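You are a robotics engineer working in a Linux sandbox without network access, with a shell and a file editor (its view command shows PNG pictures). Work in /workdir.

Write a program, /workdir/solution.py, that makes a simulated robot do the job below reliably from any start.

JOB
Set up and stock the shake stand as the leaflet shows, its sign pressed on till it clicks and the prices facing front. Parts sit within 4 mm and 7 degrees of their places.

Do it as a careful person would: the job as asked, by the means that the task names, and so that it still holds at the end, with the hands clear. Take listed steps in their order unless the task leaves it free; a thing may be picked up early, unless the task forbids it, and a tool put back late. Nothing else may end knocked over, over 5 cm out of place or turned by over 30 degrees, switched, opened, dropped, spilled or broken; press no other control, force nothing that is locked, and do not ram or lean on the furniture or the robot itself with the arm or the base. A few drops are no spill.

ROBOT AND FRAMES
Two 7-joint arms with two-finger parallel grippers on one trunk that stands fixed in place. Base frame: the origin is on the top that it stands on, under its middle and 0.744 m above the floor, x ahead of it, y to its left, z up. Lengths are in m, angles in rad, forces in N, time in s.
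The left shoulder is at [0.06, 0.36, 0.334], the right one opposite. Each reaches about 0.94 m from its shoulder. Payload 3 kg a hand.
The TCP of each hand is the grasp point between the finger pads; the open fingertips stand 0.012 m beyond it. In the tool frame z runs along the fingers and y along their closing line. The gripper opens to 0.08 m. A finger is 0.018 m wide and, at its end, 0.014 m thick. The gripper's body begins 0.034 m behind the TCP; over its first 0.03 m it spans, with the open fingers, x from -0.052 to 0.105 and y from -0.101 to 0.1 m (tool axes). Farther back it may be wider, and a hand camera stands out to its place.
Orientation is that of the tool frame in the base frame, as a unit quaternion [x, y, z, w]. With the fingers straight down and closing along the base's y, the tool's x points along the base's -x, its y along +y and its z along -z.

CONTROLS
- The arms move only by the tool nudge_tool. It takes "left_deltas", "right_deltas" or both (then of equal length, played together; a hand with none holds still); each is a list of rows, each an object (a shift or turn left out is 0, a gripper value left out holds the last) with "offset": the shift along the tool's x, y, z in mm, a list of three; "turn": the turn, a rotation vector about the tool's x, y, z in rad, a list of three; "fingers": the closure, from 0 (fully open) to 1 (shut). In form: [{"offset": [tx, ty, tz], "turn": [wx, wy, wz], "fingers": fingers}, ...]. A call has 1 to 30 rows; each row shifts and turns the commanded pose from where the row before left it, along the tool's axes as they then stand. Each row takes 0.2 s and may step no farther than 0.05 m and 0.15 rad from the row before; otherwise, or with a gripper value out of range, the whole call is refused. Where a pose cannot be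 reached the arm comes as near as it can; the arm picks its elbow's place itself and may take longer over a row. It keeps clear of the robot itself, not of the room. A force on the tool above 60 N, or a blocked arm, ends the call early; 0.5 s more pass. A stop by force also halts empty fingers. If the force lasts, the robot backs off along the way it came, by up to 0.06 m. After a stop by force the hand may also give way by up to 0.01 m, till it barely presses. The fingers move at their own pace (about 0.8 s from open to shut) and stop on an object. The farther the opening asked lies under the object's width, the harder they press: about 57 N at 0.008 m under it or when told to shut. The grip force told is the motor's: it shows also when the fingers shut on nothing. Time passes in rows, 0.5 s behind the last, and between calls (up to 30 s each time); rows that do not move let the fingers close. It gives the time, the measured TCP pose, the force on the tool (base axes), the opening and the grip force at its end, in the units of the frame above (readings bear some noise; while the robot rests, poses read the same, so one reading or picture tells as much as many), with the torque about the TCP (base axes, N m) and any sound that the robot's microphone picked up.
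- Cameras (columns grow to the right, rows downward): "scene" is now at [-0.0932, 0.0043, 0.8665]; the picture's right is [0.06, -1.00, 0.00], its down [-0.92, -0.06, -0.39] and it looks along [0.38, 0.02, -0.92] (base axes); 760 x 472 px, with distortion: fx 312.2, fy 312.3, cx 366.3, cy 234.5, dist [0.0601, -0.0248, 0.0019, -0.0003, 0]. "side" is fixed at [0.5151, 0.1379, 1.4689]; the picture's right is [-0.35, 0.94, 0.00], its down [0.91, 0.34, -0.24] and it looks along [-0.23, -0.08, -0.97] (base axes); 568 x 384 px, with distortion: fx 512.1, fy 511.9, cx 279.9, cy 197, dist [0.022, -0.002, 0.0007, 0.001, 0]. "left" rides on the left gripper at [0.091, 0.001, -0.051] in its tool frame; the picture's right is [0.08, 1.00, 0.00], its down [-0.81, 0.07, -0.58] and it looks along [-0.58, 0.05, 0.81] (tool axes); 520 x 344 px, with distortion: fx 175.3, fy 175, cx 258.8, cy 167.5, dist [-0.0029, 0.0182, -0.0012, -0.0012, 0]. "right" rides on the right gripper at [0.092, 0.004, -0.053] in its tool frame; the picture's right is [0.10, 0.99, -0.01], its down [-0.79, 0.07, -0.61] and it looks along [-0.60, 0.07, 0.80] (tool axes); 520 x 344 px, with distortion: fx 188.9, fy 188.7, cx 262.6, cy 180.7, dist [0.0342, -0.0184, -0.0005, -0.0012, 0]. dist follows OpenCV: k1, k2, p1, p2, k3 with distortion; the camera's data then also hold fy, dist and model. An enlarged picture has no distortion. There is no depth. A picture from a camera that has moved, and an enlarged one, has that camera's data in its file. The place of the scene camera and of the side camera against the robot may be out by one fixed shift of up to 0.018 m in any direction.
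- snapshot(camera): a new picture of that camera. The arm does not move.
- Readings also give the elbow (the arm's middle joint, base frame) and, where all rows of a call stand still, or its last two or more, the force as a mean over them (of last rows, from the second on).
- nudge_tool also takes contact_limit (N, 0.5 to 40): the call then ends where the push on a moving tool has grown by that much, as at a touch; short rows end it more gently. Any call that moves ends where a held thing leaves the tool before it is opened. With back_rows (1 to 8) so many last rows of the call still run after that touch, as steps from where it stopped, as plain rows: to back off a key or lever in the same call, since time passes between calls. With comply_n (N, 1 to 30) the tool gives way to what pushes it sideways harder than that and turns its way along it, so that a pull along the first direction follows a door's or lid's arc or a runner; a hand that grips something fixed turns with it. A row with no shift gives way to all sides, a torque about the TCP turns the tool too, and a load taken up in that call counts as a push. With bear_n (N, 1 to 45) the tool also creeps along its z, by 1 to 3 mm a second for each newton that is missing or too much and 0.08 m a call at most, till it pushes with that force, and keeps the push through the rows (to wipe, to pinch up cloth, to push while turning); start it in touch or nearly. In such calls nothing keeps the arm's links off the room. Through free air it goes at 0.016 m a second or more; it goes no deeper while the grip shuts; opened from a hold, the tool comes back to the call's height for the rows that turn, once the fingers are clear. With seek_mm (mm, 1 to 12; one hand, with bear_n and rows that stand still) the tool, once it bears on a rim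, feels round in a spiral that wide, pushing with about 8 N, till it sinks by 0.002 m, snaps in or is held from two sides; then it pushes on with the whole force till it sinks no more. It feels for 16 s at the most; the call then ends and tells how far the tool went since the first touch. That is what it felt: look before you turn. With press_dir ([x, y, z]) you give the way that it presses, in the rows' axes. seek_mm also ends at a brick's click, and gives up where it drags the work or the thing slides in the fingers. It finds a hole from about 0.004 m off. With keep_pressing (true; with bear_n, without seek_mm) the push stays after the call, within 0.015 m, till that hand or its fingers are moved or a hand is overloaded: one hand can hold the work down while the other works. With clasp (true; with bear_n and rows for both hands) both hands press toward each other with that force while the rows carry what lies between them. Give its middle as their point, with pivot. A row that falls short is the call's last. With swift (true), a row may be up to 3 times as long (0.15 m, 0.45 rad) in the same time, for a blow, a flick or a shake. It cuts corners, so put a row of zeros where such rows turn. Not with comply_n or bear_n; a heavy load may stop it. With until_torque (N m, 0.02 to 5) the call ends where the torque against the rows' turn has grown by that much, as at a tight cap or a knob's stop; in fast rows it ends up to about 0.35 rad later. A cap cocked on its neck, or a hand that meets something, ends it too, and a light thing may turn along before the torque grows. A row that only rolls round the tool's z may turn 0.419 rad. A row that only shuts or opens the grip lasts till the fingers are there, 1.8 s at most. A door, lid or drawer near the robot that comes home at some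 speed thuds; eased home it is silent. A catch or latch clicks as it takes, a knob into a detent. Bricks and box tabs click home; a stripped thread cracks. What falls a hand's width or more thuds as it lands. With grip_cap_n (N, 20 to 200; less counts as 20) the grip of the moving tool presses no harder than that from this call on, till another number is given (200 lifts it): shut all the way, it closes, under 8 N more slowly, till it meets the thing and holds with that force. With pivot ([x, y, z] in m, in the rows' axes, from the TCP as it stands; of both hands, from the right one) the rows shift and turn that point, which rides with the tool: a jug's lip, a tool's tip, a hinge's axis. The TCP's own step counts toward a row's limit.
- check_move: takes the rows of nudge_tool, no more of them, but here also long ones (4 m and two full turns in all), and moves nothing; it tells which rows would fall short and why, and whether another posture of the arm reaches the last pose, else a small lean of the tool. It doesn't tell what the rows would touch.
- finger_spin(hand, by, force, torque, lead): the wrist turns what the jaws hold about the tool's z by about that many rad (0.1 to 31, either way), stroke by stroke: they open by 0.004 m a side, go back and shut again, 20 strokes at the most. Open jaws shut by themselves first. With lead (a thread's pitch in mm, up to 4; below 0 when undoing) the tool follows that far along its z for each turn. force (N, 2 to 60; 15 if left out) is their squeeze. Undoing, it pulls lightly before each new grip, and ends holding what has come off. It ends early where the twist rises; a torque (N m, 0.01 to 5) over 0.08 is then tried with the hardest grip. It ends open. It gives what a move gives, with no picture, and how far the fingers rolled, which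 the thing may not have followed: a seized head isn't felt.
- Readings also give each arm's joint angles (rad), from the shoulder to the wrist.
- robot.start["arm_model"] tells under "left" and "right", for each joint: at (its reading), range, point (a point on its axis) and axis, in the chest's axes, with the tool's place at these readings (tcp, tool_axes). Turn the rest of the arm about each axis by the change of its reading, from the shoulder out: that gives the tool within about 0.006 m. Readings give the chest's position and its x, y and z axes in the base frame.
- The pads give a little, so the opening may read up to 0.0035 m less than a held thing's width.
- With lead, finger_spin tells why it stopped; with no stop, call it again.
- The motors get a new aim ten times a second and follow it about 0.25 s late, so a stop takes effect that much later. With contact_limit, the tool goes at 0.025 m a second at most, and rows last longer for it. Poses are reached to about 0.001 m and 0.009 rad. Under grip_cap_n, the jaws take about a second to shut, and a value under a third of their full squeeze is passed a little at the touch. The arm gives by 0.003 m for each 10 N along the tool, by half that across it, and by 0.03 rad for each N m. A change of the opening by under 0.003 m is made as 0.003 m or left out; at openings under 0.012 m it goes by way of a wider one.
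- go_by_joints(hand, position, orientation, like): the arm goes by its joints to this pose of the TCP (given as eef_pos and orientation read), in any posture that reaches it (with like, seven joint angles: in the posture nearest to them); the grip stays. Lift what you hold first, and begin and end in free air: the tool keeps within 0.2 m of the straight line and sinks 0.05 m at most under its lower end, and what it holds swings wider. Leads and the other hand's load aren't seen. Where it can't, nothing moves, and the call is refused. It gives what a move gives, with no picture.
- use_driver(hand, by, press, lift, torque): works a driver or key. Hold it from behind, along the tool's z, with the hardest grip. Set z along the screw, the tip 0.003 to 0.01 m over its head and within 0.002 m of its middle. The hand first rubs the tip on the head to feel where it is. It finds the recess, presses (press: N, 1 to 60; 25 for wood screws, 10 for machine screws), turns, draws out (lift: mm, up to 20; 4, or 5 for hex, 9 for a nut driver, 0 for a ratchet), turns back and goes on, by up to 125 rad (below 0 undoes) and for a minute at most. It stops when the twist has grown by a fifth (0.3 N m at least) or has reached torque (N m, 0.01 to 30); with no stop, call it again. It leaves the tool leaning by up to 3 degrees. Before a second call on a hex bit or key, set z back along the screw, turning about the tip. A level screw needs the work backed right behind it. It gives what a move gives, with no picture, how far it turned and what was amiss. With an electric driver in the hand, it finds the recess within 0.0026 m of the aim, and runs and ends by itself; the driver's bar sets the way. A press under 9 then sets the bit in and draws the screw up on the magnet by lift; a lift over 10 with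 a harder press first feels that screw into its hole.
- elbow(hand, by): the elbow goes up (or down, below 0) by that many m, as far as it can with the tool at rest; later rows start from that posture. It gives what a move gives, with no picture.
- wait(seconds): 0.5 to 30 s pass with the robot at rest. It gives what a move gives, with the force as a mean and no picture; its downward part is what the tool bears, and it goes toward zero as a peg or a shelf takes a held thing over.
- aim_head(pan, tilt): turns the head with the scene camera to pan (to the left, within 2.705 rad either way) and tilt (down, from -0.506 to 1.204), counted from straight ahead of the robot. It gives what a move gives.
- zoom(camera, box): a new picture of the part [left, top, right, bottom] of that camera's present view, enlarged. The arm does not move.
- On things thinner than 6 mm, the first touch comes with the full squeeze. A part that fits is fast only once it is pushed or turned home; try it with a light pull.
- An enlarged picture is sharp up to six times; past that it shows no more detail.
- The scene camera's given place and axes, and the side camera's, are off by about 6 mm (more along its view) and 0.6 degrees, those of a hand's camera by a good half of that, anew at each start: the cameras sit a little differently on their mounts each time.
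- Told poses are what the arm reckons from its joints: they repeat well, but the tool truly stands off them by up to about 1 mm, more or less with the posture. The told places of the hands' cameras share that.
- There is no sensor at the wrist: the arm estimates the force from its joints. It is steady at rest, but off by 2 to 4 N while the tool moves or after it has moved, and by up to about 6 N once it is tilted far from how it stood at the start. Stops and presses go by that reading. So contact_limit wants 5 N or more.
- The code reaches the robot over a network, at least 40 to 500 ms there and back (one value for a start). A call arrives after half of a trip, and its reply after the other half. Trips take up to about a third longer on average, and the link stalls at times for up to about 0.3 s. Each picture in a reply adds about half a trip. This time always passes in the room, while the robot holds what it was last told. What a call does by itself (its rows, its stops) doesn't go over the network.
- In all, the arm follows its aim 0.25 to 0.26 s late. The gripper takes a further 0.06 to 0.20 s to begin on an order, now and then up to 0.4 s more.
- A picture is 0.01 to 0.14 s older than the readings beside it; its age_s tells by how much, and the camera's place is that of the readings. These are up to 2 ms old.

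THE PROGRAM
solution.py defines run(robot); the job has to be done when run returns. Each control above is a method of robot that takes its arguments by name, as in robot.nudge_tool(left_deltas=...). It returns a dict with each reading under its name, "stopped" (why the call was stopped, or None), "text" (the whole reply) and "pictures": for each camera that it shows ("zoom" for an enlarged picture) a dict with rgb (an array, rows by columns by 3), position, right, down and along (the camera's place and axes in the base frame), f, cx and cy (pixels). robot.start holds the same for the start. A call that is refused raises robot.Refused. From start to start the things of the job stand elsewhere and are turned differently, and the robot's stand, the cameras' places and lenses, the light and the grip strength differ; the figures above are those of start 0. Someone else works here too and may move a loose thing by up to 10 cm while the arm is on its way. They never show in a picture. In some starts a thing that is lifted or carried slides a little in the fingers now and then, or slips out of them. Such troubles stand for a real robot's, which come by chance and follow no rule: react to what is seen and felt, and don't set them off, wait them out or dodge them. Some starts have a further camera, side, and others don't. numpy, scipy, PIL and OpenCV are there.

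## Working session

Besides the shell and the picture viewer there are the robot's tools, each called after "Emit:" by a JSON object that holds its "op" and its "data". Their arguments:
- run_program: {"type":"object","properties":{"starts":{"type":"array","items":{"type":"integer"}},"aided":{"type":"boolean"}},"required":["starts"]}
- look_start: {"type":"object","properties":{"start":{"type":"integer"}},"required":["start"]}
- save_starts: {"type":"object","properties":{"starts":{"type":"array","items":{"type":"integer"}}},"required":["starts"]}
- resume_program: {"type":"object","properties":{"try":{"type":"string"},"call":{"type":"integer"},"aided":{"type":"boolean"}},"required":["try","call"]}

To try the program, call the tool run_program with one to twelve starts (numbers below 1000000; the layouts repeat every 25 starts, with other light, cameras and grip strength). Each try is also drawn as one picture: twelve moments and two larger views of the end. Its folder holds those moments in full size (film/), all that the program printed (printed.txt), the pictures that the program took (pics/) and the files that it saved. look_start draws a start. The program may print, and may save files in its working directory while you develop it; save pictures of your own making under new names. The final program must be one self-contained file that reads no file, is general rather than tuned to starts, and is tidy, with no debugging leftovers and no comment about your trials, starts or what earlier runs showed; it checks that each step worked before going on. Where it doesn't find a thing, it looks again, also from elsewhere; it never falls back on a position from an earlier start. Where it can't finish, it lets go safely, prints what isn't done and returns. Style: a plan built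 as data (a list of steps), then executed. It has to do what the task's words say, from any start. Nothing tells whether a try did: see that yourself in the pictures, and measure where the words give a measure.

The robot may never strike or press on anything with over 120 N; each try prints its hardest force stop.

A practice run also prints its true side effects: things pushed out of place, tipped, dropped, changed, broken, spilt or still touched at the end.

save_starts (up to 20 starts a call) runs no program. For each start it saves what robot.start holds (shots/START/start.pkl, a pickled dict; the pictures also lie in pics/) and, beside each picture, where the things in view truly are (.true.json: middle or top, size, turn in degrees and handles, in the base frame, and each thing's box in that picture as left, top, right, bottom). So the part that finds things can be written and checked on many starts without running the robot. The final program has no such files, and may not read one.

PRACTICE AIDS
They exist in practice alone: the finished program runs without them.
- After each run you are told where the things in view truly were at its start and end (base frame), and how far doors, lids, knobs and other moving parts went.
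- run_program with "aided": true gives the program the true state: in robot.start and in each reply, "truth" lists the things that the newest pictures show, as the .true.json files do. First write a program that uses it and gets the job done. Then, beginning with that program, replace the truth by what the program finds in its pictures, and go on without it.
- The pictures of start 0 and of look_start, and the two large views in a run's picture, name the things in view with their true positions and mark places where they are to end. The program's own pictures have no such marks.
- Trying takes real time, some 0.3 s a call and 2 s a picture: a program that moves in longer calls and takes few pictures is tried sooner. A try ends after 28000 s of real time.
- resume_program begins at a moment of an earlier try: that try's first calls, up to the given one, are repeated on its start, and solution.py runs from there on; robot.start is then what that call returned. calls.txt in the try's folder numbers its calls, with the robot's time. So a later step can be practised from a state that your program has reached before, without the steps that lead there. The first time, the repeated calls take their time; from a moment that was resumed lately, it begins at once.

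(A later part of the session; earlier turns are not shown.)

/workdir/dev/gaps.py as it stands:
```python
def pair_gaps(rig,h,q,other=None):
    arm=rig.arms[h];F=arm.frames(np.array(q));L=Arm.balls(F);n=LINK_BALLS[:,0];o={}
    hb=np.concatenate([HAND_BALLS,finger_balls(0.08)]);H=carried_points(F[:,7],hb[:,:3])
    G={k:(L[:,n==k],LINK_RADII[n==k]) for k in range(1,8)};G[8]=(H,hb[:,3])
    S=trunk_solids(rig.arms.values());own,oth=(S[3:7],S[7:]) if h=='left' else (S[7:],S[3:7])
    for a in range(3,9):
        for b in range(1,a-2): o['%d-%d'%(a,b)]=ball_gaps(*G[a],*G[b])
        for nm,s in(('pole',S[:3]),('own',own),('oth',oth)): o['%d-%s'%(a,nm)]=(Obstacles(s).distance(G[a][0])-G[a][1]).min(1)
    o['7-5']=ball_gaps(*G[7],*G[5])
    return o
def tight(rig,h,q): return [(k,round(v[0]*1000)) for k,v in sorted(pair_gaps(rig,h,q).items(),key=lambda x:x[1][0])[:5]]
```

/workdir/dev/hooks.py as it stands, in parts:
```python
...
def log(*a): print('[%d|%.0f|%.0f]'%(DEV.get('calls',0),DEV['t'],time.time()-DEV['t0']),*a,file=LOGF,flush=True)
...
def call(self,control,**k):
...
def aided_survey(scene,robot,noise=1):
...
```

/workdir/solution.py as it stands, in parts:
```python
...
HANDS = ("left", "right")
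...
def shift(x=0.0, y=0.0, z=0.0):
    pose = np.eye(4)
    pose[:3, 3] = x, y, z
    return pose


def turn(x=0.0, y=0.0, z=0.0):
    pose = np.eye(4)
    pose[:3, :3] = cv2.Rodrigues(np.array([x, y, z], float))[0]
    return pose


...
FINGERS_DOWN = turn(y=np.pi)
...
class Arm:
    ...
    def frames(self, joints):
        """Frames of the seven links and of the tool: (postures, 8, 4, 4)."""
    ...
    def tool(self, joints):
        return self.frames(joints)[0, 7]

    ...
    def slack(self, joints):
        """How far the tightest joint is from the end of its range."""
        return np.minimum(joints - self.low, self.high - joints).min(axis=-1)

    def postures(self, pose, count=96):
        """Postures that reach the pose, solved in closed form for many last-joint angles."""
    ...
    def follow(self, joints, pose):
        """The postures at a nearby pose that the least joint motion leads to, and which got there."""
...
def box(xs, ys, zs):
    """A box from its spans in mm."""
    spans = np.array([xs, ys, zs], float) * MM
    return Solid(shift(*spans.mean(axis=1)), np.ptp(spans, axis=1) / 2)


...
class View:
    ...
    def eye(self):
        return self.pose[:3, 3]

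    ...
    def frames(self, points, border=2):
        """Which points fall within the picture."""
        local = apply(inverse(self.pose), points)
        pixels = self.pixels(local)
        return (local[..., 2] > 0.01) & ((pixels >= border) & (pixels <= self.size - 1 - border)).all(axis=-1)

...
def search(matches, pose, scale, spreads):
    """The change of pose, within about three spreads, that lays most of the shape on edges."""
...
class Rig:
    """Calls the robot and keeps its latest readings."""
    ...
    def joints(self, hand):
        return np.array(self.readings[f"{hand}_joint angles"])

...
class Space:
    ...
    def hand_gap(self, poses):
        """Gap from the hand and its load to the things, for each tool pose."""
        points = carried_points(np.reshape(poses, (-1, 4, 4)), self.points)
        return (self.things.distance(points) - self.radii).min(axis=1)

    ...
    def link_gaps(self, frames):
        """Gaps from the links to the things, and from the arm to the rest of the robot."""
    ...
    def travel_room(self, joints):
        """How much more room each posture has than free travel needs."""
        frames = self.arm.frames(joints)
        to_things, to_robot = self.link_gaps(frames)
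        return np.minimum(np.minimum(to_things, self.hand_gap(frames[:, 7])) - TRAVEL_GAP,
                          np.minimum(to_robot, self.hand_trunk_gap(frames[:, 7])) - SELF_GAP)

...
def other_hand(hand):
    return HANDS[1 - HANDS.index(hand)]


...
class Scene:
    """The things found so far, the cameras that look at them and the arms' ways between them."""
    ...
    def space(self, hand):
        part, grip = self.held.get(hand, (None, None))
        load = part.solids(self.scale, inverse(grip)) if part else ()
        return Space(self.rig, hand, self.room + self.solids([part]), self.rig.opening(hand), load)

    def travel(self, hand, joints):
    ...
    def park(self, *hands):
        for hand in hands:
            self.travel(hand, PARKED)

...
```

```bash
cd /workdir && cat > dev/e7.py <<'E'
import re
def run(robot):
    rig=Rig(robot);sc=Scene(rig);aided_survey(sc,robot);sc.room.append(box((350,600),(-50,300),(0,160)))
    rng=np.random.default_rng(0);count={};t0=time.time();cases=[]
    while time.time()-t0<60:
        h=HANDS[int(rng.random()<0.3)];arm=rig.arms[h]
        T=shift(rng.uniform(0.05,0.33),rng.uniform(-0.15,0.45),rng.uniform(0.06,0.3))@turn(z=rng.uniform(0,6.3))@turn(y=rng.uniform(0,1.1))@turn(z=rng.uniform(0,6.3))@FINGERS_DOWN
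        Q=arm.postures(T,24);Q=Q[arm.slack(Q)>0.15]
        if not len(Q): continue
        o=pair_gaps(rig,h,Q);o.pop('7-5');keys=list(o);M=np.array([o[k] for k in keys]);sp=sc.space(h)
        for i in np.flatnonzero((M.min(0)>0.036)&(M.min(0)<0.05))[:1]:
            k=keys[M[:,i].argmin()];q=Q[i]
            if count.get(k,0)>=4 or sp.travel_room(q)[0]<0: continue
            g=np.array([pair_gaps(rig,h,arm.follow(q,shift(*d)@T)[0])[k][0]-o[k][i] for d in np.eye(3)*0.003])/0.003
            if np.linalg.norm(g)<0.3: continue
            d=-g/np.linalg.norm(g)**2*0.002;qs=[q]
            for n in range(1,26): qs.append(arm.follow(qs[-1],shift(*d*n)@T)[0][0])
            qs=np.array(qs);F=arm.frames(qs)
            if arm.slack(qs[:20]).min()<0.03 or min(sp.hand_gap(F[:,7]).min(),sp.link_gaps(F)[0].min())<0.015: continue
            count[k]=count.get(k,0)+1;cases.append((h,k,T,d,qs))
    for h,k,T,d,qs in sorted(cases,key=lambda c:(c[0],c[4][0,0])):
        try: sc.park(other_hand(h));sc.travel(h,qs[0])
        except Trouble as e: log(k,'unreachable');continue
        txt=rig.call('check_move',**{h+'_deltas':[{'offset':(d@T[:3,:3]*1000).tolist()}]*25})['text']
        m=re.search(r'rows? (\d+)',txt);n=int(m[1]) if m else 25;j=0
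        for j in range(25,0,-1):
            if tight(rig,h,qs[j])[0][1]<2: continue
            P=rig.arms[h].tool(qs[j])
            try: rig.readings=robot.go_by_joints(hand=h,position=P[:3,3].tolist(),like=qs[j].tolist(),orientation=Rotation.from_matrix(P[:3,:3]).as_quat().tolist());break
            except robot.Refused: pass
        f=lambda q:[x for x in tight(rig,h,q) if x[0]!='7-5'][:2]
        log('CASE',k,'rows',n,f(qs[n]),txt[txt.find('('):][:30] if m else '','| joints ok',f(qs[j]),'dev',np.abs(rig.joints(h)-qs[j]).max().round(2))
E
cat src/*.py dev/hooks.py dev/gaps.py dev/e7.py > solution.py
```

```text
(no output)
```

Emit:
{"op": "run_program", "data": {"starts": [5], "aided": true}}

```text
start 5: the program ran to its end; ended at 648 s after 609 calls; force stops 1, the hardest at 92 N; side effects: none; picture: runs/015_start5/film.png
truly, at the start (base frame, m): stand base middle [0.392, -0.178, 0.02], turned 106.0 degrees; punched back panel middle [0.503, 0.143, 0.073], turned -70.0 degrees; lane divider middle [0.416, 0.244, 0.03], turned 110.0 degrees; lane divider middle [0.502, 0.01, 0.03], turned 110.0 degrees; price ticket middle [0.411, 0.109, 0.023], turned 110.0 degrees; shake bottle middle [0.248, -0.358, 0.055], turned 93.0 degrees; shake bottle middle [0.172, -0.616, 0.055], turned -103.0 degrees; price ticket middle [0.435, 0.044, 0.023], turned 110.0 degrees; shake bottle middle [0.293, -0.434, 0.055], turned -85.0 degrees; shake bottle middle [0.347, -0.507, 0.055], turned 24.0 degrees; price ticket middle [0.387, 0.174, 0.023], turned 110.0 degrees; shake bottle middle [0.378, -0.662, 0.055], turned 5.0 degrees; shake bottle middle [0.421, -0.383, 0.055], turned 109.0 degrees; header sign middle [0.463, 0.129, 0.03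], turned 110.0 degrees; stand leaflet middle [0.63, -0.555, 0.14], turned -90.0 degrees; slotted block middle [0.459, 0.127, 0.006], turned -70.0 degrees
truly, at the end (base frame, m): stand base middle [0.392, -0.178, 0.02], turned 106.0 degrees; punched back panel middle [0.503, 0.143, 0.073], turned -70.0 degrees; lane divider middle [0.416, 0.244, 0.03], turned 110.0 degrees; lane divider middle [0.502, 0.01, 0.03], turned 110.0 degrees; price ticket middle [0.411, 0.109, 0.023], turned 110.0 degrees; shake bottle middle [0.248, -0.358, 0.055], turned 93.0 degrees; shake bottle middle [0.172, -0.616, 0.055], turned -103.0 degrees; price ticket middle [0.435, 0.044, 0.023], turned 110.0 degrees; shake bottle middle [0.293, -0.434, 0.055], turned -85.0 degrees; shake bottle middle [0.347, -0.507, 0.055], turned 24.0 degrees; price ticket middle [0.387, 0.174, 0.023], turned 110.0 degrees; shake bottle middle [0.378, -0.662, 0.055], turned 5.0 degrees; shake bottle middle [0.421, -0.383, 0.055], turned 109.0 degrees; header sign middle [0.463, 0.129, 0.03], turned 110.0 degrees; yellow trigger middle [0.324, 0.548, 0.144], turned to -0.0 degrees (shut 0.0, open 20.0); yellow-collared spray head middle [0.324, 0.52, 0.097], turned -90.0 degrees
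truly, parts that move: purple trigger turns from 0 (shut) to 20 (open) degrees: -0 at the start, -0 to -0 on the way, -0 at the end; yellow trigger turns from 0 (shut) to 20 (open) degrees: -0 at the start, -0 to -0 on the way, -0 at the end; blue trigger turns from 0 (shut) to 20 (open) degrees: -0 at the start, -0 to -0 on the way, -0 at the end
```

```bash
cd /workdir; grep CASE $(ls -d runs/* | tail -1)/log.txt | cut -d' ' -f3- | tr -d "'[]" | sort; grep -v CASE $(ls -d runs/* | tail -1)/log.txt | cut -c1-200 | head -20
```

```text
3-pole rows 25 (3-pole, -2), (4-pole, 20)  | joints ok (3-pole, 7), (4-pole, 27) dev 0.06
3-pole rows 25 (3-pole, 34), (4-pole, 47)  | joints ok (3-pole, 34), (4-pole, 47) dev 0.07
3-pole rows 25 (3-pole, 34), (8-5, 55)  | joints ok (3-pole, 34), (8-5, 55) dev 0.08
3-pole rows 25 (3-pole, 5), (4-pole, 56)  | joints ok (3-pole, 5), (4-pole, 56) dev 0.04
4-pole rows 25 (4-pole, -15), (5-pole, -3)  | joints ok (4-pole, 3), (5-pole, 12) dev 0.07
4-pole rows 25 (4-pole, -4), (5-pole, 2)  | joints ok (4-pole, 2), (5-pole, 7) dev 0.04
4-pole rows 25 (4-pole, 5), (5-pole, 12)  | joints ok (4-pole, 5), (5-pole, 12) dev 0.07
4-pole rows 25 (5-pole, 1), (4-pole, 3)  | joints ok (5-pole, 3), (4-pole, 5) dev 0.04
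5-1 rows 25 (5-1, -2), (6-1, 52)  | joints ok (5-1, 18), (8-5, 61) dev 0.05
5-1 rows 25 (5-1, -2), (6-1, 6)  | joints ok (5-1, 17), (6-1, 23) dev 0.02
5-1 rows 25 (5-1, -7), (8-own, 32)  | joints ok (5-1, 17), (8-own, 45) dev 0.09
5-1 rows 25 (5-1, -9), (8-5, 58)  | joints ok (5-1, 15), (8-5, 66) dev 0.06
5-2 rows 25 (5-2, -3), (5-1, 68)  | joints ok (5-2, 23), (8-5, 83) dev 0.01
5-2 rows 25 (5-2, -3), (6-2, 64)  | joints ok (5-2, 26), (8-5, 70) dev 0.04
5-2 rows 25 (5-2, -5), (8-5, 57)  | joints ok (5-2, 25), (8-5, 57) dev 0.02
5-own rows 25 (5-own, 0), (5-1, 42)  | joints ok (5-own, 23), (8-5, 55) dev 0.05
5-pole rows 25 (5-pole, -10), (8-5, 52)  | joints ok (5-pole, 2), (8-5, 53) dev 0.05
5-pole rows 25 (5-pole, -11), (8-pole, 29)  | joints ok (5-pole, 3), (8-pole, 43) dev 0.03
5-pole rows 25 (5-pole, -7), (6-pole, 55)  | joints ok (5-pole, 3), (8-5, 59) dev 0.05
5-pole rows 25 (5-pole, 1), (8-pole, 52)  | joints ok (5-pole, 3), (8-pole, 51) dev 0.04
6-1 rows 25 (6-1, -10), (7-1, 26)  | joints ok (6-1, 19), (5-1, 38) dev 0.01
6-1 rows 25 (6-1, -9), (8-own, 13)  | joints ok (6-1, 28), (8-own, 41) dev 0.1
6-1 rows 25 (6-1, 0), (7-1, 36)  | joints ok (6-1, 11), (7-1, 41) dev 0.1
6-1 rows 25 (6-1, 0), (7-1, 39)  | joints ok (6-1, 17), (7-1, 45) dev 0.03
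6-2 rows 25 (6-2, -12), (5-2, 29)  | joints ok (6-2, 13), (5-2, 40) dev 0.05
6-2 rows 25 (6-2, -12), (7-2, 65)  | joints ok (6-2, 15), (8-5, 68) dev 0.1
6-2 rows 25 (6-2, -13), (7-2, 24)  | joints ok (6-2, 18), (7-2, 43) dev 0.04
6-2 rows 25 (6-2, -9), (5-2, 23)  | joints ok (6-2, 12), (5-2, 34) dev 0.09
6-oth rows 25 (6-oth, -2), (8-5, 50)  | joints ok (6-oth, 2), (8-5, 50) dev 0.0
6-oth rows 25 (6-oth, -3), (5-pole, 70)  | joints ok (6-oth, 9), (5-pole, 67) dev 0.03
6-oth rows 25 (6-oth, -5), (7-oth, 64)  | joints ok (6-oth, 3), (7-oth, 71) dev 0.04
6-oth rows 25 (6-oth, -6), (7-oth, 23)  | joints ok (6-oth, 6), (7-oth, 32) dev 0.02
6-pole rows 25 (6-pole, -1), (7-pole, 18)  | joints ok (6-pole, 3), (7-pole, 21) dev 0.03
6-pole rows 25 (6-pole, -1), (8-5, 48)  | joints ok (6-pole, 3), (8-5, 49) dev 0.07
6-pole rows 25 (6-pole, 0), (5-pole, 22)  | joints ok (6-pole, 2), (5-pole, 24) dev 0.15
7-oth rows 25 (7-oth, -13), (8-oth, 2)  | joints ok (7-oth, 3), (8-oth, 15) dev 0.06
7-oth rows 25 (7-oth, -2), (8-oth, 3)  | joints ok (7-oth, 36), (8-oth, 40) dev 0.11
7-pole rows 25 (7-pole, -10), (8-pole, 6)  | joints ok (7-pole, 4), (8-pole, 14) dev 0.09
7-pole rows 25 (7-pole, -2), (5-pole, 7)  | joints ok (7-pole, 2), (5-pole, 11) dev 0.06
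7-pole rows 25 (7-pole, -5), (8-pole, -3)  | joints ok (7-pole, 7), (8-pole, 9) dev 0.05
7-pole rows 25 (7-pole, -5), (8-pole, 9)  | joints ok (7-pole, 3), (8-pole, 17) dev 0.09
8-1 rows 25 (8-1, -11), (8-5, 42)  | joints ok (8-1, 11), (8-5, 41) dev 0.07
8-1 rows 25 (8-1, -2), (7-1, 38)  | joints ok (8-1, 35), (7-1, 60) dev 0.07
8-1 rows 25 (8-1, -6), (8-own, 49)  | joints ok (8-1, 17), (3-pole, 63) dev 0.07
8-2 rows 25 (8-2, -2), (8-1, 61)  | joints ok (8-2, 6), (8-1, 68) dev 0.06
8-2 rows 25 (8-2, -5), (8-own, 44)  | joints ok (8-2, 7), (8-own, 53) dev 0.02
8-2 rows 25 (8-2, -9), (8-own, 48)  | joints ok (8-2, 12), (8-5, 69) dev 0.02
8-2 rows 25 (8-2, 2), (8-5, 63)  | joints ok (8-2, 9), (8-5, 63) dev 0.05
8-5 rows 25 (8-5, -4), (8-4, 60)  | joints ok (8-5, 2), (8-4, 70) dev 0.02
8-5 rows 25 (8-5, -6), (8-4, 48)  | joints ok (8-5, 2), (8-4, 64) dev 0.16
8-5 rows 25 (8-5, -9), (5-pole, -5)  | joints ok (8-5, 3), (5-pole, 7) dev 0.21
8-5 rows 25 (8-5, 7), (4-pole, 12)  | joints ok (8-5, 7), (4-pole, 12) dev 0.15
8-oth rows 25 (8-oth, -10), (7-oth, 23)  | joints ok (8-oth, 6), (7-oth, 35) dev 0.07
8-oth rows 25 (8-oth, -10), (7-oth, 33)  | joints ok (8-oth, 6), (7-oth, 44) dev 0.04
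8-oth rows 25 (8-oth, -9), (7-oth, 45)  | joints ok (8-oth, 10), (7-oth, 61) dev 0.01
8-own rows 25 (8-own, -4), (6-1, 37)  | joints ok (8-own, 40), (8-5, 63) dev 0.11
8-own rows 25 (8-own, -6), (6-1, 4)  | joints ok (8-own, 37), (8-5, 50) dev 0.09
8-own rows 25 (8-own, 0), (6-2, 19)  | joints ok (8-own, 38), (6-2, 57) dev 0.05
8-pole rows 25 (8-pole, -4), (7-pole, 64)  | joints ok (8-pole, 3), (8-5, 67) dev 0.07
8-pole rows 25 (8-pole, -4), (8-5, 65)  | joints ok (8-pole, 3), (8-5, 67) dev 0.1
8-pole rows 25 (8-pole, -7), (8-5, 50)  | joints ok (8-pole, 2), (8-5, 50) dev 0.08
8-pole rows 25 (8-pole, -9), (7-pole, 17)  | joints ok (8-pole, 3), (7-pole, 29) dev 0.04
[9|42|81]    REFUSED go_by_joints was refused: it found no way there; nothing moved left [-1.887, -0.583, -0.737, 1.229, 0.304, 1.176, -1.201] [-2.3, -0.699, -1.093, 0.792, 0.521, 1.124, -1.83]
[10|42|81]    REFUSED go_by_joints was refused: it found no way there; nothing moved left [-1.887, -0.583, -0.737, 1.229, 0.304, 1.176, -1.201] [-2.093, -0.641, -0.915, 1.01, 0.412, 1.15, -1.516]
[10|42|81] 8-1 unreachable
[13|48|85]    ODD POSTURE left [-2.321, 0.208, -1.606, 0.726, -0.717, 1.093, -1.765] [-2.517, 0.629, -2.122, 0.49, -1.161, 1.028, -2.055] [-2.477, 0.595, -2.012, 0.492, -1.302, 1.056, -2.053]
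[30|91|111]    ODD POSTURE left [-1.321, -0.161, 0.925, 2.173, 1.71, -0.311, -2.433] [-0.801, 0.328, 1.174, 2.171, 1.333, -0.194, -2.38] [-0.806, 0.319, 1.171, 2.203, 1.211, -0.19, -2.251]
[90|222|183]    ODD POSTURE left [-0.597, 0.681, 1.679, 1.77, 0.216, 0.133, -0.955] [-0.353, 0.566, 1.68, 2.263, 1.367, -0.145, -1.928] [-0.354, 0.607, 1.684, 2.295, 1.21, -0.18, -1.803]
[91|225|184]    ODD POSTURE left [-0.354, 0.607, 1.684, 2.295, 1.21, -0.18, -1.803] [-0.109, 0.45, 1.682, 2.756, 2.519, -0.423, -2.901] [-0.11, 0.494, 1.712, 2.779, 2.409, -0.442, -2.77]
[97|238|190]    REFUSED go_by_joints was refused: it found no way there; nothing moved left [-0.042, -1.255, 1.112, 2.916, -0.442, 0.85, -1.37] [-0.218, -1.578, 1.339, 2.887, -1.736, -0.206, -0.438]
[98|238|190]    REFUSED go_by_joints was refused: it found no way there; nothing moved left [-0.042, -1.255, 1.112, 2.916, -0.442, 0.85, -1.37] [-0.13, -1.416, 1.225, 2.901, -1.089, 0.322, -0.904]
[99|238|190]    REFUSED go_by_joints was refused: it found no way there; nothing moved left [-0.042, -1.255, 1.112, 2.916, -0.442, 0.85, -1.37] [-0.086, -1.336, 1.169, 2.909, -0.766, 0.586, -1.137]
[99|238|190] 7-own unreachable
[138|330|246]    ODD POSTURE left [2.124, -0.216, -1.388, 2.627, -1.957, -0.408, -3.444] [2.308, -0.124, -1.353, 2.115, -2.325, 1.472, -2.761] [2.171, -0.08, -1.234, 2.112, -2.299, 1.44, -2.735]
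[144|347|255]    ODD POSTURE left [1.602, -0.035, -1.319, 2.293, -1.351, 0.03, -3.049] [2.266, -1.202, -1.588, 2.887, -2.15, -0.426, -2.844] [2.309, -1.429, -1.44, 2.777, -2.758, -0.309, -2.114]
[157|380|275]    REFUSED go_by_joints was refused: it found no way there; nothing moved left [2.375, 0.742, -1.504, 2.244, 1.538, 1.623, 1.595] [2.196, 0.28, -0.9, 2.842, 0.594, 1.276, 0.086]
[159|383|276]    REFUSED go_by_joints was refused: it found no way there; nothing moved left [2.238, 0.449, -1.157, 2.552, 1.031, 1.398, 0.86] [2.196, 0.28, -0.9, 2.842, 0.594, 1.276, 0.086]
[161|384|277]    REFUSED go_by_joints was refused: it found no way there; nothing moved left [2.215, 0.361, -1.028, 2.698, 0.812, 1.337, 0.468] [2.196, 0.28, -0.9, 2.842, 0.594, 1.276, 0.086]
[163|385|278]    REFUSED go_by_joints was refused: it found no way there; nothing moved left [2.161, 0.293, -0.929, 2.779, 0.686, 1.285, 0.295] [2.196, 0.28, -0.9, 2.842, 0.594, 1.276, 0.086]
[163|385|278] 8-own unreachable
[182|432|306]    ODD POSTURE left [1.993, 0.323, -1.553, 1.88, 1.527, 0.096, -2.096] [2.345, -0.459, -1.255, 2.445, 2.712, -0.098, -1.676] [2.314, -0.442, -1.196, 2.47, 2.578, -0.082, -1.499]
[183|434|307]    ODD POSTURE left [2.314, -0.442, -1.196, 2.47, 2.578, -0.082, -1.499] [2.514, 0.292, -0.96, 2.813, 2.65, -0.342, -1.657] [2.442, 0.251, -0.855, 2.836, 2.525, -0.358, -1.503]
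```

```bash
cd /workdir && ls -la . src dev && wc -l src/*.py dev/*.py
```

```text
.:
total 104
drwxr-xr-x  9 agent agent  4096 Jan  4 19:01 .
drwxr-xr-x 22 root  root   4096 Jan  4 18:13 ..
drwxr-xr-x  2 agent agent  4096 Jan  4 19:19 dev
-rw-r--r--  1 agent agent   566 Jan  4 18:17 mont.py
drwxr-xr-x  2 agent agent  4096 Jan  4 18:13 pics
drwxr-xr-x 15 agent agent  4096 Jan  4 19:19 runs
drwxr-xr-x 34 agent agent  4096 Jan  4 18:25 shots
-rw-r--r--  1 agent agent   499 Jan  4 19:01 show.py
-rw-r--r--  1 agent agent 61192 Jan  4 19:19 solution.py
drwxr-xr-x  2 agent agent  4096 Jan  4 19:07 src
drwxr-xr-x  3 agent agent  4096 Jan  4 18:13 start0
drwxr-xr-x  2 agent agent  4096 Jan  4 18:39 v

dev:
total 112
drwxr-xr-x 2 agent agent 4096 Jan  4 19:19 .
drwxr-xr-x 9 agent agent 4096 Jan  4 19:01 ..
-rw-r--r-- 1 agent agent 6797 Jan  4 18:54 a1.py
-rw-r--r-- 1 agent agent 4957 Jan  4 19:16 a2.py
-rw-r--r-- 1 agent agent  872 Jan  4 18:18 e1.py
-rw-r--r-- 1 agent agent 2120 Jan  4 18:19 e2.py
-rw-r--r-- 1 agent agent 2232 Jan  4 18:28 e3.py
-rw-r--r-- 1 agent agent 2579 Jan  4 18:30 e4.py
-rw-r--r-- 1 agent agent  423 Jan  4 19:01 e5.py
-rw-r--r-- 1 agent agent 1070 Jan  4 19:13 e6.py
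-rw-r--r-- 1 agent agent 2261 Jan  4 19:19 e7.py
-rw-r--r-- 1 agent agent 3674 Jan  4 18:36 fitbase.py
-rw-r--r-- 1 agent agent  771 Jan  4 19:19 gaps.py
-rw-r--r-- 1 agent agent 3726 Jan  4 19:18 hooks.py
-rw-r--r-- 1 agent agent 1875 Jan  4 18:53 layouts.py
-rw-r--r-- 1 agent agent 3033 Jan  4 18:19 lib0.py
-rw-r--r-- 1 agent agent 3121 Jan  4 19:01 lib1.py
-rw-r--r-- 1 agent agent  277 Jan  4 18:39 off.py
-rw-r--r-- 1 agent agent 1678 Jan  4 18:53 study.py
-rw-r--r-- 1 agent agent 1671 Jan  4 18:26 t1.py
-rw-r--r-- 1 agent agent  532 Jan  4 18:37 t2.py
-rw-r--r-- 1 agent agent  323 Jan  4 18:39 t3.py
-rw-r--r-- 1 agent agent 1433 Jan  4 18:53 t4.py
-rw-r--r-- 1 agent agent 1075 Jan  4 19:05 t5.py
-rw-r--r-- 1 agent agent  484 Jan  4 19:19 t6.py
-rw-r--r-- 1 agent agent 2220 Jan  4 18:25 tools.py

src:
total 76
drwxr-xr-x 2 agent agent 4096 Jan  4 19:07 .
drwxr-xr-x 9 agent agent 4096 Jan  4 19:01 ..
-rw-r--r-- 1 agent agent 1834 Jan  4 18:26 10_geometry.py
-rw-r--r-- 1 agent agent 6419 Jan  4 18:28 20_arm.py
-rw-r--r-- 1 agent agent 5651 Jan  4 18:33 30_solids.py
-rw-r--r-- 1 agent agent 6052 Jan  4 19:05 40_views.py
-rw-r--r-- 1 agent agent 4015 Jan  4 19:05 45_things.py
-rw-r--r-- 1 agent agent 6280 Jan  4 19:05 47_fit.py
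-rw-r--r-- 1 agent agent 4067 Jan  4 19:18 50_rig.py
-rw-r--r-- 1 agent agent 8079 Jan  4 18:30 60_motion.py
-rw-r--r-- 1 agent agent 8846 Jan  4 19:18 65_scene.py
-rw-r--r-- 1 agent agent 3191 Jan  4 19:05 70_grasps.py
    76 src/10_geometry.py
   122 src/20_arm.py
   126 src/30_solids.py
   117 src/40_views.py
    92 src/45_things.py
   127 src/47_fit.py
    97 src/50_rig.py
   161 src/60_motion.py
   173 src/65_scene.py
    72 src/70_grasps.py
    93 dev/a1.py
    69 dev/a2.py
    18 dev/e1.py
    39 dev/e2.py
    42 dev/e3.py
    41 dev/e4.py
     8 dev/e5.py
    13 dev/e6.py
    32 dev/e7.py
    51 dev/fitbase.py
    11 dev/gaps.py
    55 dev/hooks.py
    24 dev/layouts.py
    59 dev/lib0.py
    34 dev/lib1.py
     6 dev/off.py
    25 dev/study.py
    35 dev/t1.py
    11 dev/t2.py
     7 dev/t3.py
    23 dev/t4.py
    14 dev/t5.py
     4 dev/t6.py
    43 dev/tools.py
  1920 total
```

```bash
cd /workdir && cat src/0*.py src/10_geometry.py src/20_arm.py src/30_solids.py 2>/dev/null
```

```text
import itertools
from dataclasses import dataclass, field

import cv2
import numpy as np
from scipy import ndimage
from scipy.optimize import least_squares
from scipy.spatial.transform import Rotation

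MM = 0.001
UP = np.array([0.0, 0.0, 1.0])
HANDS = ("left", "right")


class Trouble(Exception):
    """A step did not work out; the message says why."""


# ---------------------------------------------------------------------------
# Poses (4 x 4 matrices)
# ---------------------------------------------------------------------------

def shift(x=0.0, y=0.0, z=0.0):
    pose = np.eye(4)
    pose[:3, 3] = x, y, z
    return pose


def turn(x=0.0, y=0.0, z=0.0):
    pose = np.eye(4)
    pose[:3, :3] = cv2.Rodrigues(np.array([x, y, z], float))[0]
    return pose


def inverse(pose):
    out = np.eye(4)
    out[:3, :3] = pose[:3, :3].T
    out[:3, 3] = -pose[:3, :3].T @ pose[:3, 3]
    return out


def apply(pose, points):
    return np.asarray(points, float) @ pose[:3, :3].T + pose[:3, 3]


def rotation_vector(pose):
    return Rotation.from_matrix(pose[:3, :3]).as_rotvec()


def small_motion(values):
    """The pose of a shift (first three values) and a rotation vector."""
    return shift(*values[:3]) @ turn(*values[3:6])


def yaw_of(pose):
    return float(np.arctan2(pose[1, 0], pose[0, 0]))


def gap_between(a, b):
    """Distance and angle from pose a to pose b."""
    step = inverse(a) @ b
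    return np.linalg.norm(step[:3, 3]), np.linalg.norm(rotation_vector(step))


def blend(a, b, share):
    pose = a @ turn(*(rotation_vector(inverse(a) @ b) * share))
    pose[:3, 3] = a[:3, 3] + (b[:3, 3] - a[:3, 3]) * share
    return pose


def unit(vector):
    vector = np.asarray(vector, float)
    return vector / np.maximum(np.linalg.norm(vector, axis=-1, keepdims=True), 1e-12)


FINGERS_DOWN = turn(y=np.pi)


# ---------------------------------------------------------------------------
# Arm kinematics
# ---------------------------------------------------------------------------

LINK_A = (0, 0, 0, 0.0825, -0.0825, 0, 0.088)
LINK_D = (0, 0, 0.316, 0, 0.384, 0, 0)
LINK_TWIST = np.pi / 2 * np.array([0, -1, 1, 1, -1, 1, 1])
JOINT_SIGN = np.array([1, 1, 1, -1, 1, -1, 1])
JOINT_ZERO = np.array([0, 0, 0, 0, 0, np.pi, np.pi / 4])
LAST_LINK_TO_TOOL = shift(z=0.207) @ turn(z=0.75 * np.pi)

# Balls that cover the links: link number, middle in the link's frame, radius (mm).
LINK_BALLS = np.array([
    (1, 0, -72, 0, 57), (1, 0, -30, 0, 60), (1, 0, -25, -70, 60),
    (2, 0, 0, 30, 60), (2, 0, 0, 72, 57), (2, 0, -70, 30, 60), (2, 0, -120, 0, 60),
    (2, 0, -170, 0, 60), (3, 0, 0, -100, 60), (3, 20, 20, -55, 55), (3, 82, 60, 0, 55),
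    (3, 82, 20, 0, 55), (4, 0, 0, 20, 55), (4, 0, 0, 60, 55), (4, -60, 50, 20, 55),
    (4, -82, 95, 0, 58), (5, 0, 0, -255, 57), (5, 0, 0, -220, 57), (5, 0, 45, -180, 48),
    (5, 0, 75, -140, 33), (5, 0, 85, -105, 32), (5, 0, 88, -70, 34), (5, 0, 85, -40, 42),
    (5, 0, 80, 0, 52), (5, 0, 45, 0, 50), (6, 0, 0, 5, 50), (6, 45, 10, 0, 48),
    (6, 88, 35, 0, 50), (6, 88, -10, 0, 47), (7, 0, 0, 62, 47), (7, 38, 38, 80, 25),
    (7, 52, 52, 84, 20)], float)


class Arm:
    """Kinematics of one arm. Joint angles are counted as the robot reads them."""

    def __init__(self, hand, start):
        model = start["arm_model"][hand]
        self.hand = hand
        self.low, self.high = np.array(model["range"]).T
        self.shoulder = np.add(start["chest position"], model["point"][0])
        self.mirror = np.diag([1.0, np.sign(model["axis"][0][2]), 1.0, 1.0])
        self.root = shift(*self.shoulder) @ self.mirror
        self.tip = LAST_LINK_TO_TOOL @ self.mirror

    def frames(self, joints):
        """Frames of the seven links and of the tool: (postures, 8, 4, 4)."""
        angles = np.atleast_2d(joints) * JOINT_SIGN + JOINT_ZERO
        cos, sin = np.cos(angles), np.sin(angles)
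        cos_t, sin_t = np.cos(LINK_TWIST), np.sin(LINK_TWIST)
        steps = np.zeros(angles.shape + (4, 4))
        steps[..., 0, 0], steps[..., 0, 1], steps[..., 0, 3] = cos, -sin, LINK_A
        steps[..., 1, 0], steps[..., 1, 1] = sin * cos_t, cos * cos_t
        steps[..., 2, 0], steps[..., 2, 1] = sin * sin_t, cos * sin_t
        steps[..., 1, 2], steps[..., 1, 3] = -sin_t, -sin_t * LINK_D
        steps[..., 2, 2], steps[..., 2, 3] = cos_t, cos_t * LINK_D
        steps[..., 3, 3] = 1
        frames = np.empty((len(angles), 8, 4, 4))
        frame = self.root
        for link in range(7):
            frame = frames[:, link] = frame @ steps[:, link]
        frames[:, 7] = frame @ self.tip
        return frames

    def tool(self, joints):
        return self.frames(joints)[0, 7]

    @staticmethod
    def balls(frames):
        """Middles of LINK_BALLS for each posture."""
        own = frames[:, LINK_BALLS[:, 0].astype(int) - 1]
        return np.einsum("nbij,bj->nbi", own[..., :3, :3], LINK_BALLS[:, 1:4] * MM) + own[..., :3, 3]

    def slack(self, joints):
        """How far the tightest joint is from the end of its range."""
        return np.minimum(joints - self.low, self.high - joints).min(axis=-1)

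    def postures(self, pose, count=96):
        """Postures that reach the pose, solved in closed form for many last-joint angles."""
        last = np.linalg.inv(self.root) @ pose @ np.linalg.inv(self.tip)
        q7 = np.tile(np.linspace(self.low[6], self.high[6], count) + JOINT_ZERO[6], 2)
        branch = np.repeat([1.0, -1.0], count)
        x6 = np.outer(np.cos(q7), last[:3, 0]) - np.outer(np.sin(q7), last[:3, 1])
        y6 = np.broadcast_to(-last[:3, 2], x6.shape)
        wrist = last[:3, 3] - LINK_A[6] * x6
        a, upper, fore = LINK_A[3], LINK_D[2], LINK_D[4]
        long_a, long_b = np.hypot(a, upper), np.hypot(a, fore)
        with np.errstate(invalid="ignore"):
            inner = np.arccos((long_a ** 2 + long_b ** 2 - (wrist ** 2).sum(1)) / (2 * long_a * long_b))
            bend = np.pi + np.arctan2(a, upper) + np.arctan2(a, fore) - inner
            along = fore + upper * np.cos(bend) + a * np.sin(bend)
            on_x, on_y = (wrist * x6).sum(1), (wrist * y6).sum(1)
            q6 = np.arctan2(on_x, on_y) + branch * np.arccos(along / np.hypot(on_x, on_y))
        q6 = (q6 + 1) % (2 * np.pi) - 1
        z5 = np.sin(q6)[:, None] * x6 + np.cos(q6)[:, None] * y6
        x5 = np.cos(q6)[:, None] * x6 - np.sin(q6)[:, None] * y6
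        across = a * np.cos(bend) - upper * np.sin(bend) - a
        x4 = (wrist - along[:, None] * z5) / across[:, None]
        q5 = np.arctan2((np.cross(x4, x5) * z5).sum(1), (x4 * x5).sum(1))
        z3 = np.cos(bend)[:, None] * z5 - np.sin(bend)[:, None] * x4
        x3 = np.sin(bend)[:, None] * z5 + np.cos(bend)[:, None] * x4
        y3 = np.cross(z3, x3)
        found = []
        for side in (1, -1):
            q1 = np.arctan2(side * z3[:, 1], side * z3[:, 0])
            q2 = side * np.arccos(np.clip(z3[:, 2], -1, 1))
            q3 = np.arctan2(side * y3[:, 2], -side * x3[:, 2])
            found.append(np.stack([q1, q2, q3, -bend, q5, q6, q7], axis=1))
        joints = (np.concatenate(found) - JOINT_ZERO) * JOINT_SIGN
        joints = joints[np.isfinite(joints).all(axis=1)]
        return joints[self.slack(joints) > 0]

    def follow(self, joints, pose):
        """The postures at a nearby pose that the least joint motion leads to, and which got there."""
        joints = np.array(np.atleast_2d(joints), float)
        for _ in range(8):
            frames = self.frames(joints)
            tool = frames[:, 7]
            twist = 0.5 * np.cross(tool[:, :3, :3], pose[:3, :3], axis=-2).sum(axis=-1)
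            error = np.concatenate([pose[:3, 3] - tool[:, :3, 3], twist], axis=1)
            if np.abs(error).max() < 2e-4:
                break
            axes = frames[:, :7, :3, 2] * JOINT_SIGN[:, None] * self.mirror[1, 1]
            arms = tool[:, None, :3, 3] - frames[:, :7, :3, 3]
            columns = np.concatenate([np.cross(axes, arms), axes], axis=2)
            gram = columns.transpose(0, 2, 1) @ columns + 1e-5 * np.eye(6)
            step = (columns @ np.linalg.solve(gram, error[..., None]))[..., 0]
            joints += step / np.maximum(1, np.abs(step).max(axis=1, keepdims=True) / 0.25)
        return joints, np.abs(error).max(axis=1) < 1e-3


# ---------------------------------------------------------------------------
# Solids, and the shapes of the robot's body and hands
# ---------------------------------------------------------------------------

@dataclass
class Solid:
    """A box, or a cylinder about its z axis, given by its middle and half sizes."""
    pose: np.ndarray
    half: np.ndarray
    round: bool = False

    def placed(self, pose, scale=1.0):
        own = self.pose.copy()
        own[:3, 3] *= scale
        return Solid(pose @ own, self.half * scale, self.round)

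    def grown(self, margin):
        return Solid(self.pose, self.half + margin, self.round)

    def points(self, spacing=0.025):
        """Points spread over the solid."""
        xs, ys, zs = (np.linspace(-h, h, int(2 * h / spacing) + 2) for h in self.half)
        if self.round:
            ring = np.linspace(0, 2 * np.pi, 10, endpoint=False)
            grid = [(self.half[0] * np.cos(a), self.half[0] * np.sin(a), z) for a in ring for z in zs]
        else:
            grid = list(itertools.product(xs, ys, zs))
        return apply(self.pose, grid)


def box(xs, ys, zs):
    """A box from its spans in mm."""
    spans = np.array([xs, ys, zs], float) * MM
    return Solid(shift(*spans.mean(axis=1)), np.ptp(spans, axis=1) / 2)


def drum(radius, zs, x=0, y=0):
    """An upright cylinder from its measures in mm."""
    solid = box((x - radius, x + radius), (y - radius, y + radius), zs)
    solid.round = True
    return solid


class Obstacles:
    """Many solids, stacked for fast queries."""

    def __init__(self, solids):
        self.axes = np.array([s.pose[:3, :3] for s in solids], np.float32).reshape(-1, 3, 3)
        self.offsets = np.array([s.pose[:3, 3] @ s.pose[:3, :3] for s in solids], np.float32).reshape(-1, 3)
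        self.half = np.array([s.half for s in solids], np.float32).reshape(-1, 3)
        self.round = np.array([s.round for s in solids], bool)

    def local(self, points):
        flat = np.asarray(points, np.float32).reshape(-1, 3)
        return [flat @ self.axes[:, :, k].T - self.offsets[:, k] for k in range(3)]

    def distance(self, points):
        """Signed distance from each point to the nearest solid."""
        x, y, z = self.local(points)
        x[:, self.round] = np.hypot(x[:, self.round], y[:, self.round])
        y[:, self.round] = 0
        x, y, z = (np.abs(v) - self.half[:, k] for k, v in enumerate((x, y, z)))
        outside = np.sqrt(sum(np.maximum(v, 0) ** 2 for v in (x, y, z)))
        inside = np.minimum(np.maximum(np.maximum(x, y), z), 0)
        return (outside + inside).min(axis=1, initial=9.0).reshape(np.shape(points)[:-1])

    def hide(self, eye, points, depth=0.0):
        """Which points the solids, taken smaller by depth all round, hide from the eye."""
        ends, origin = self.local(points), self.local(eye)
        ways = [end - o for end, o in zip(ends, origin)]
        half = self.half - depth
        enter, leave = np.zeros_like(ways[0]), np.ones_like(ways[0])
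        for k in range(3):
            way = np.where(np.abs(ways[k]) < 1e-9, 1e-9, ways[k])
            a, b = (-half[:, k] - origin[k]) / way, (half[:, k] - origin[k]) / way
            enter, leave = np.maximum(enter, np.minimum(a, b)), np.minimum(leave, np.maximum(a, b))
        square = np.maximum(ways[0] ** 2 + ways[1] ** 2, 1e-12)
        nearest = -(origin[0] * ways[0] + origin[1] * ways[1]) / square
        spread = nearest ** 2 - (origin[0] ** 2 + origin[1] ** 2 - half[:, 0] ** 2) / square
        spread = np.sqrt(np.maximum(spread, 0))
        enter = np.where(self.round, np.maximum(enter, nearest - spread), enter)
        leave = np.where(self.round, np.minimum(leave, nearest + spread), leave)
        return (leave > enter).any(axis=1)


def ball_grid(xs, ys, zs, radius):
    return [(x, y, z, radius) for x in xs for y in ys for z in zs]


# Balls (x, y, z, radius) in the tool frame: the gripper's body, the block on it and its camera.
HAND_BALLS = MM * np.array(
    ball_grid([0], np.linspace(-83, 83, 9), [-53, -71, -90], 20)
    + ball_grid([-14, 14], np.linspace(-96, 96, 13), [-39], 5)
    + ball_grid([-48], [-12, 0, 12], [-49, -63, -77], 5) + ball_grid([-34], [-9, 9], [-52], 7)
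    + [(92, 0, -66, 22), (66, 0, -78, 10), (45, 0, -86, 12)], float)

HAND_SOLIDS = [box((-20, 20), (-102, 102), (-106, -34)), box((-52, -28), (-16, 16), (-81, -45))]
CAMERA_SOLIDS = [box((74, 110), (-18, 18), (-84, -48)), box((20, 80), (-7, 7), (-98, -66))]


def finger_balls(opening):
    finger = np.array(ball_grid([-7, 0, 7], [2, 12], [10, 3, -4], 2)
                      + ball_grid([-5, 5], [17], [-14], 5) + ball_grid([-4, 4], [19], [-27], 7), float) * MM
    finger[:, 1] += opening / 2
    return np.concatenate([finger, finger * [1, -1, 1, 1]])


def finger_solids(opening):
    gap = opening / 2 / MM
    return [box(xs, (side * (gap + near), side * (gap + far)), zs) for side in (-1, 1)
            for xs, near, far, zs in (((-9, 9), 0, 15, (-6, 12)), ((-10, 10), 8, 21, (-14, -6)),
                                      ((-11, 11), 12, 27, (-34, -14)))]


def trunk_solids(arms):
    """The head's pole and the feet of the arms."""
    lean = shift(z=0.1) @ turn(y=-0.23)
    solids = [drum(60, (0, 60)), box((-130, 62), (-25, 25), (50, 112)), drum(25, (0, 850)).placed(lean)]
    for arm in arms:
        foot = shift(*arm.shoulder[:2])
        solids += [s.placed(foot) for s in (drum(75, (0, 45)), drum(60, (0, 260)),
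                                            box((-155, -10), (-95, 95), (0, 45)),
                                            box((-140, 0), (-65, 65), (0, 140)))]
    return solids
```

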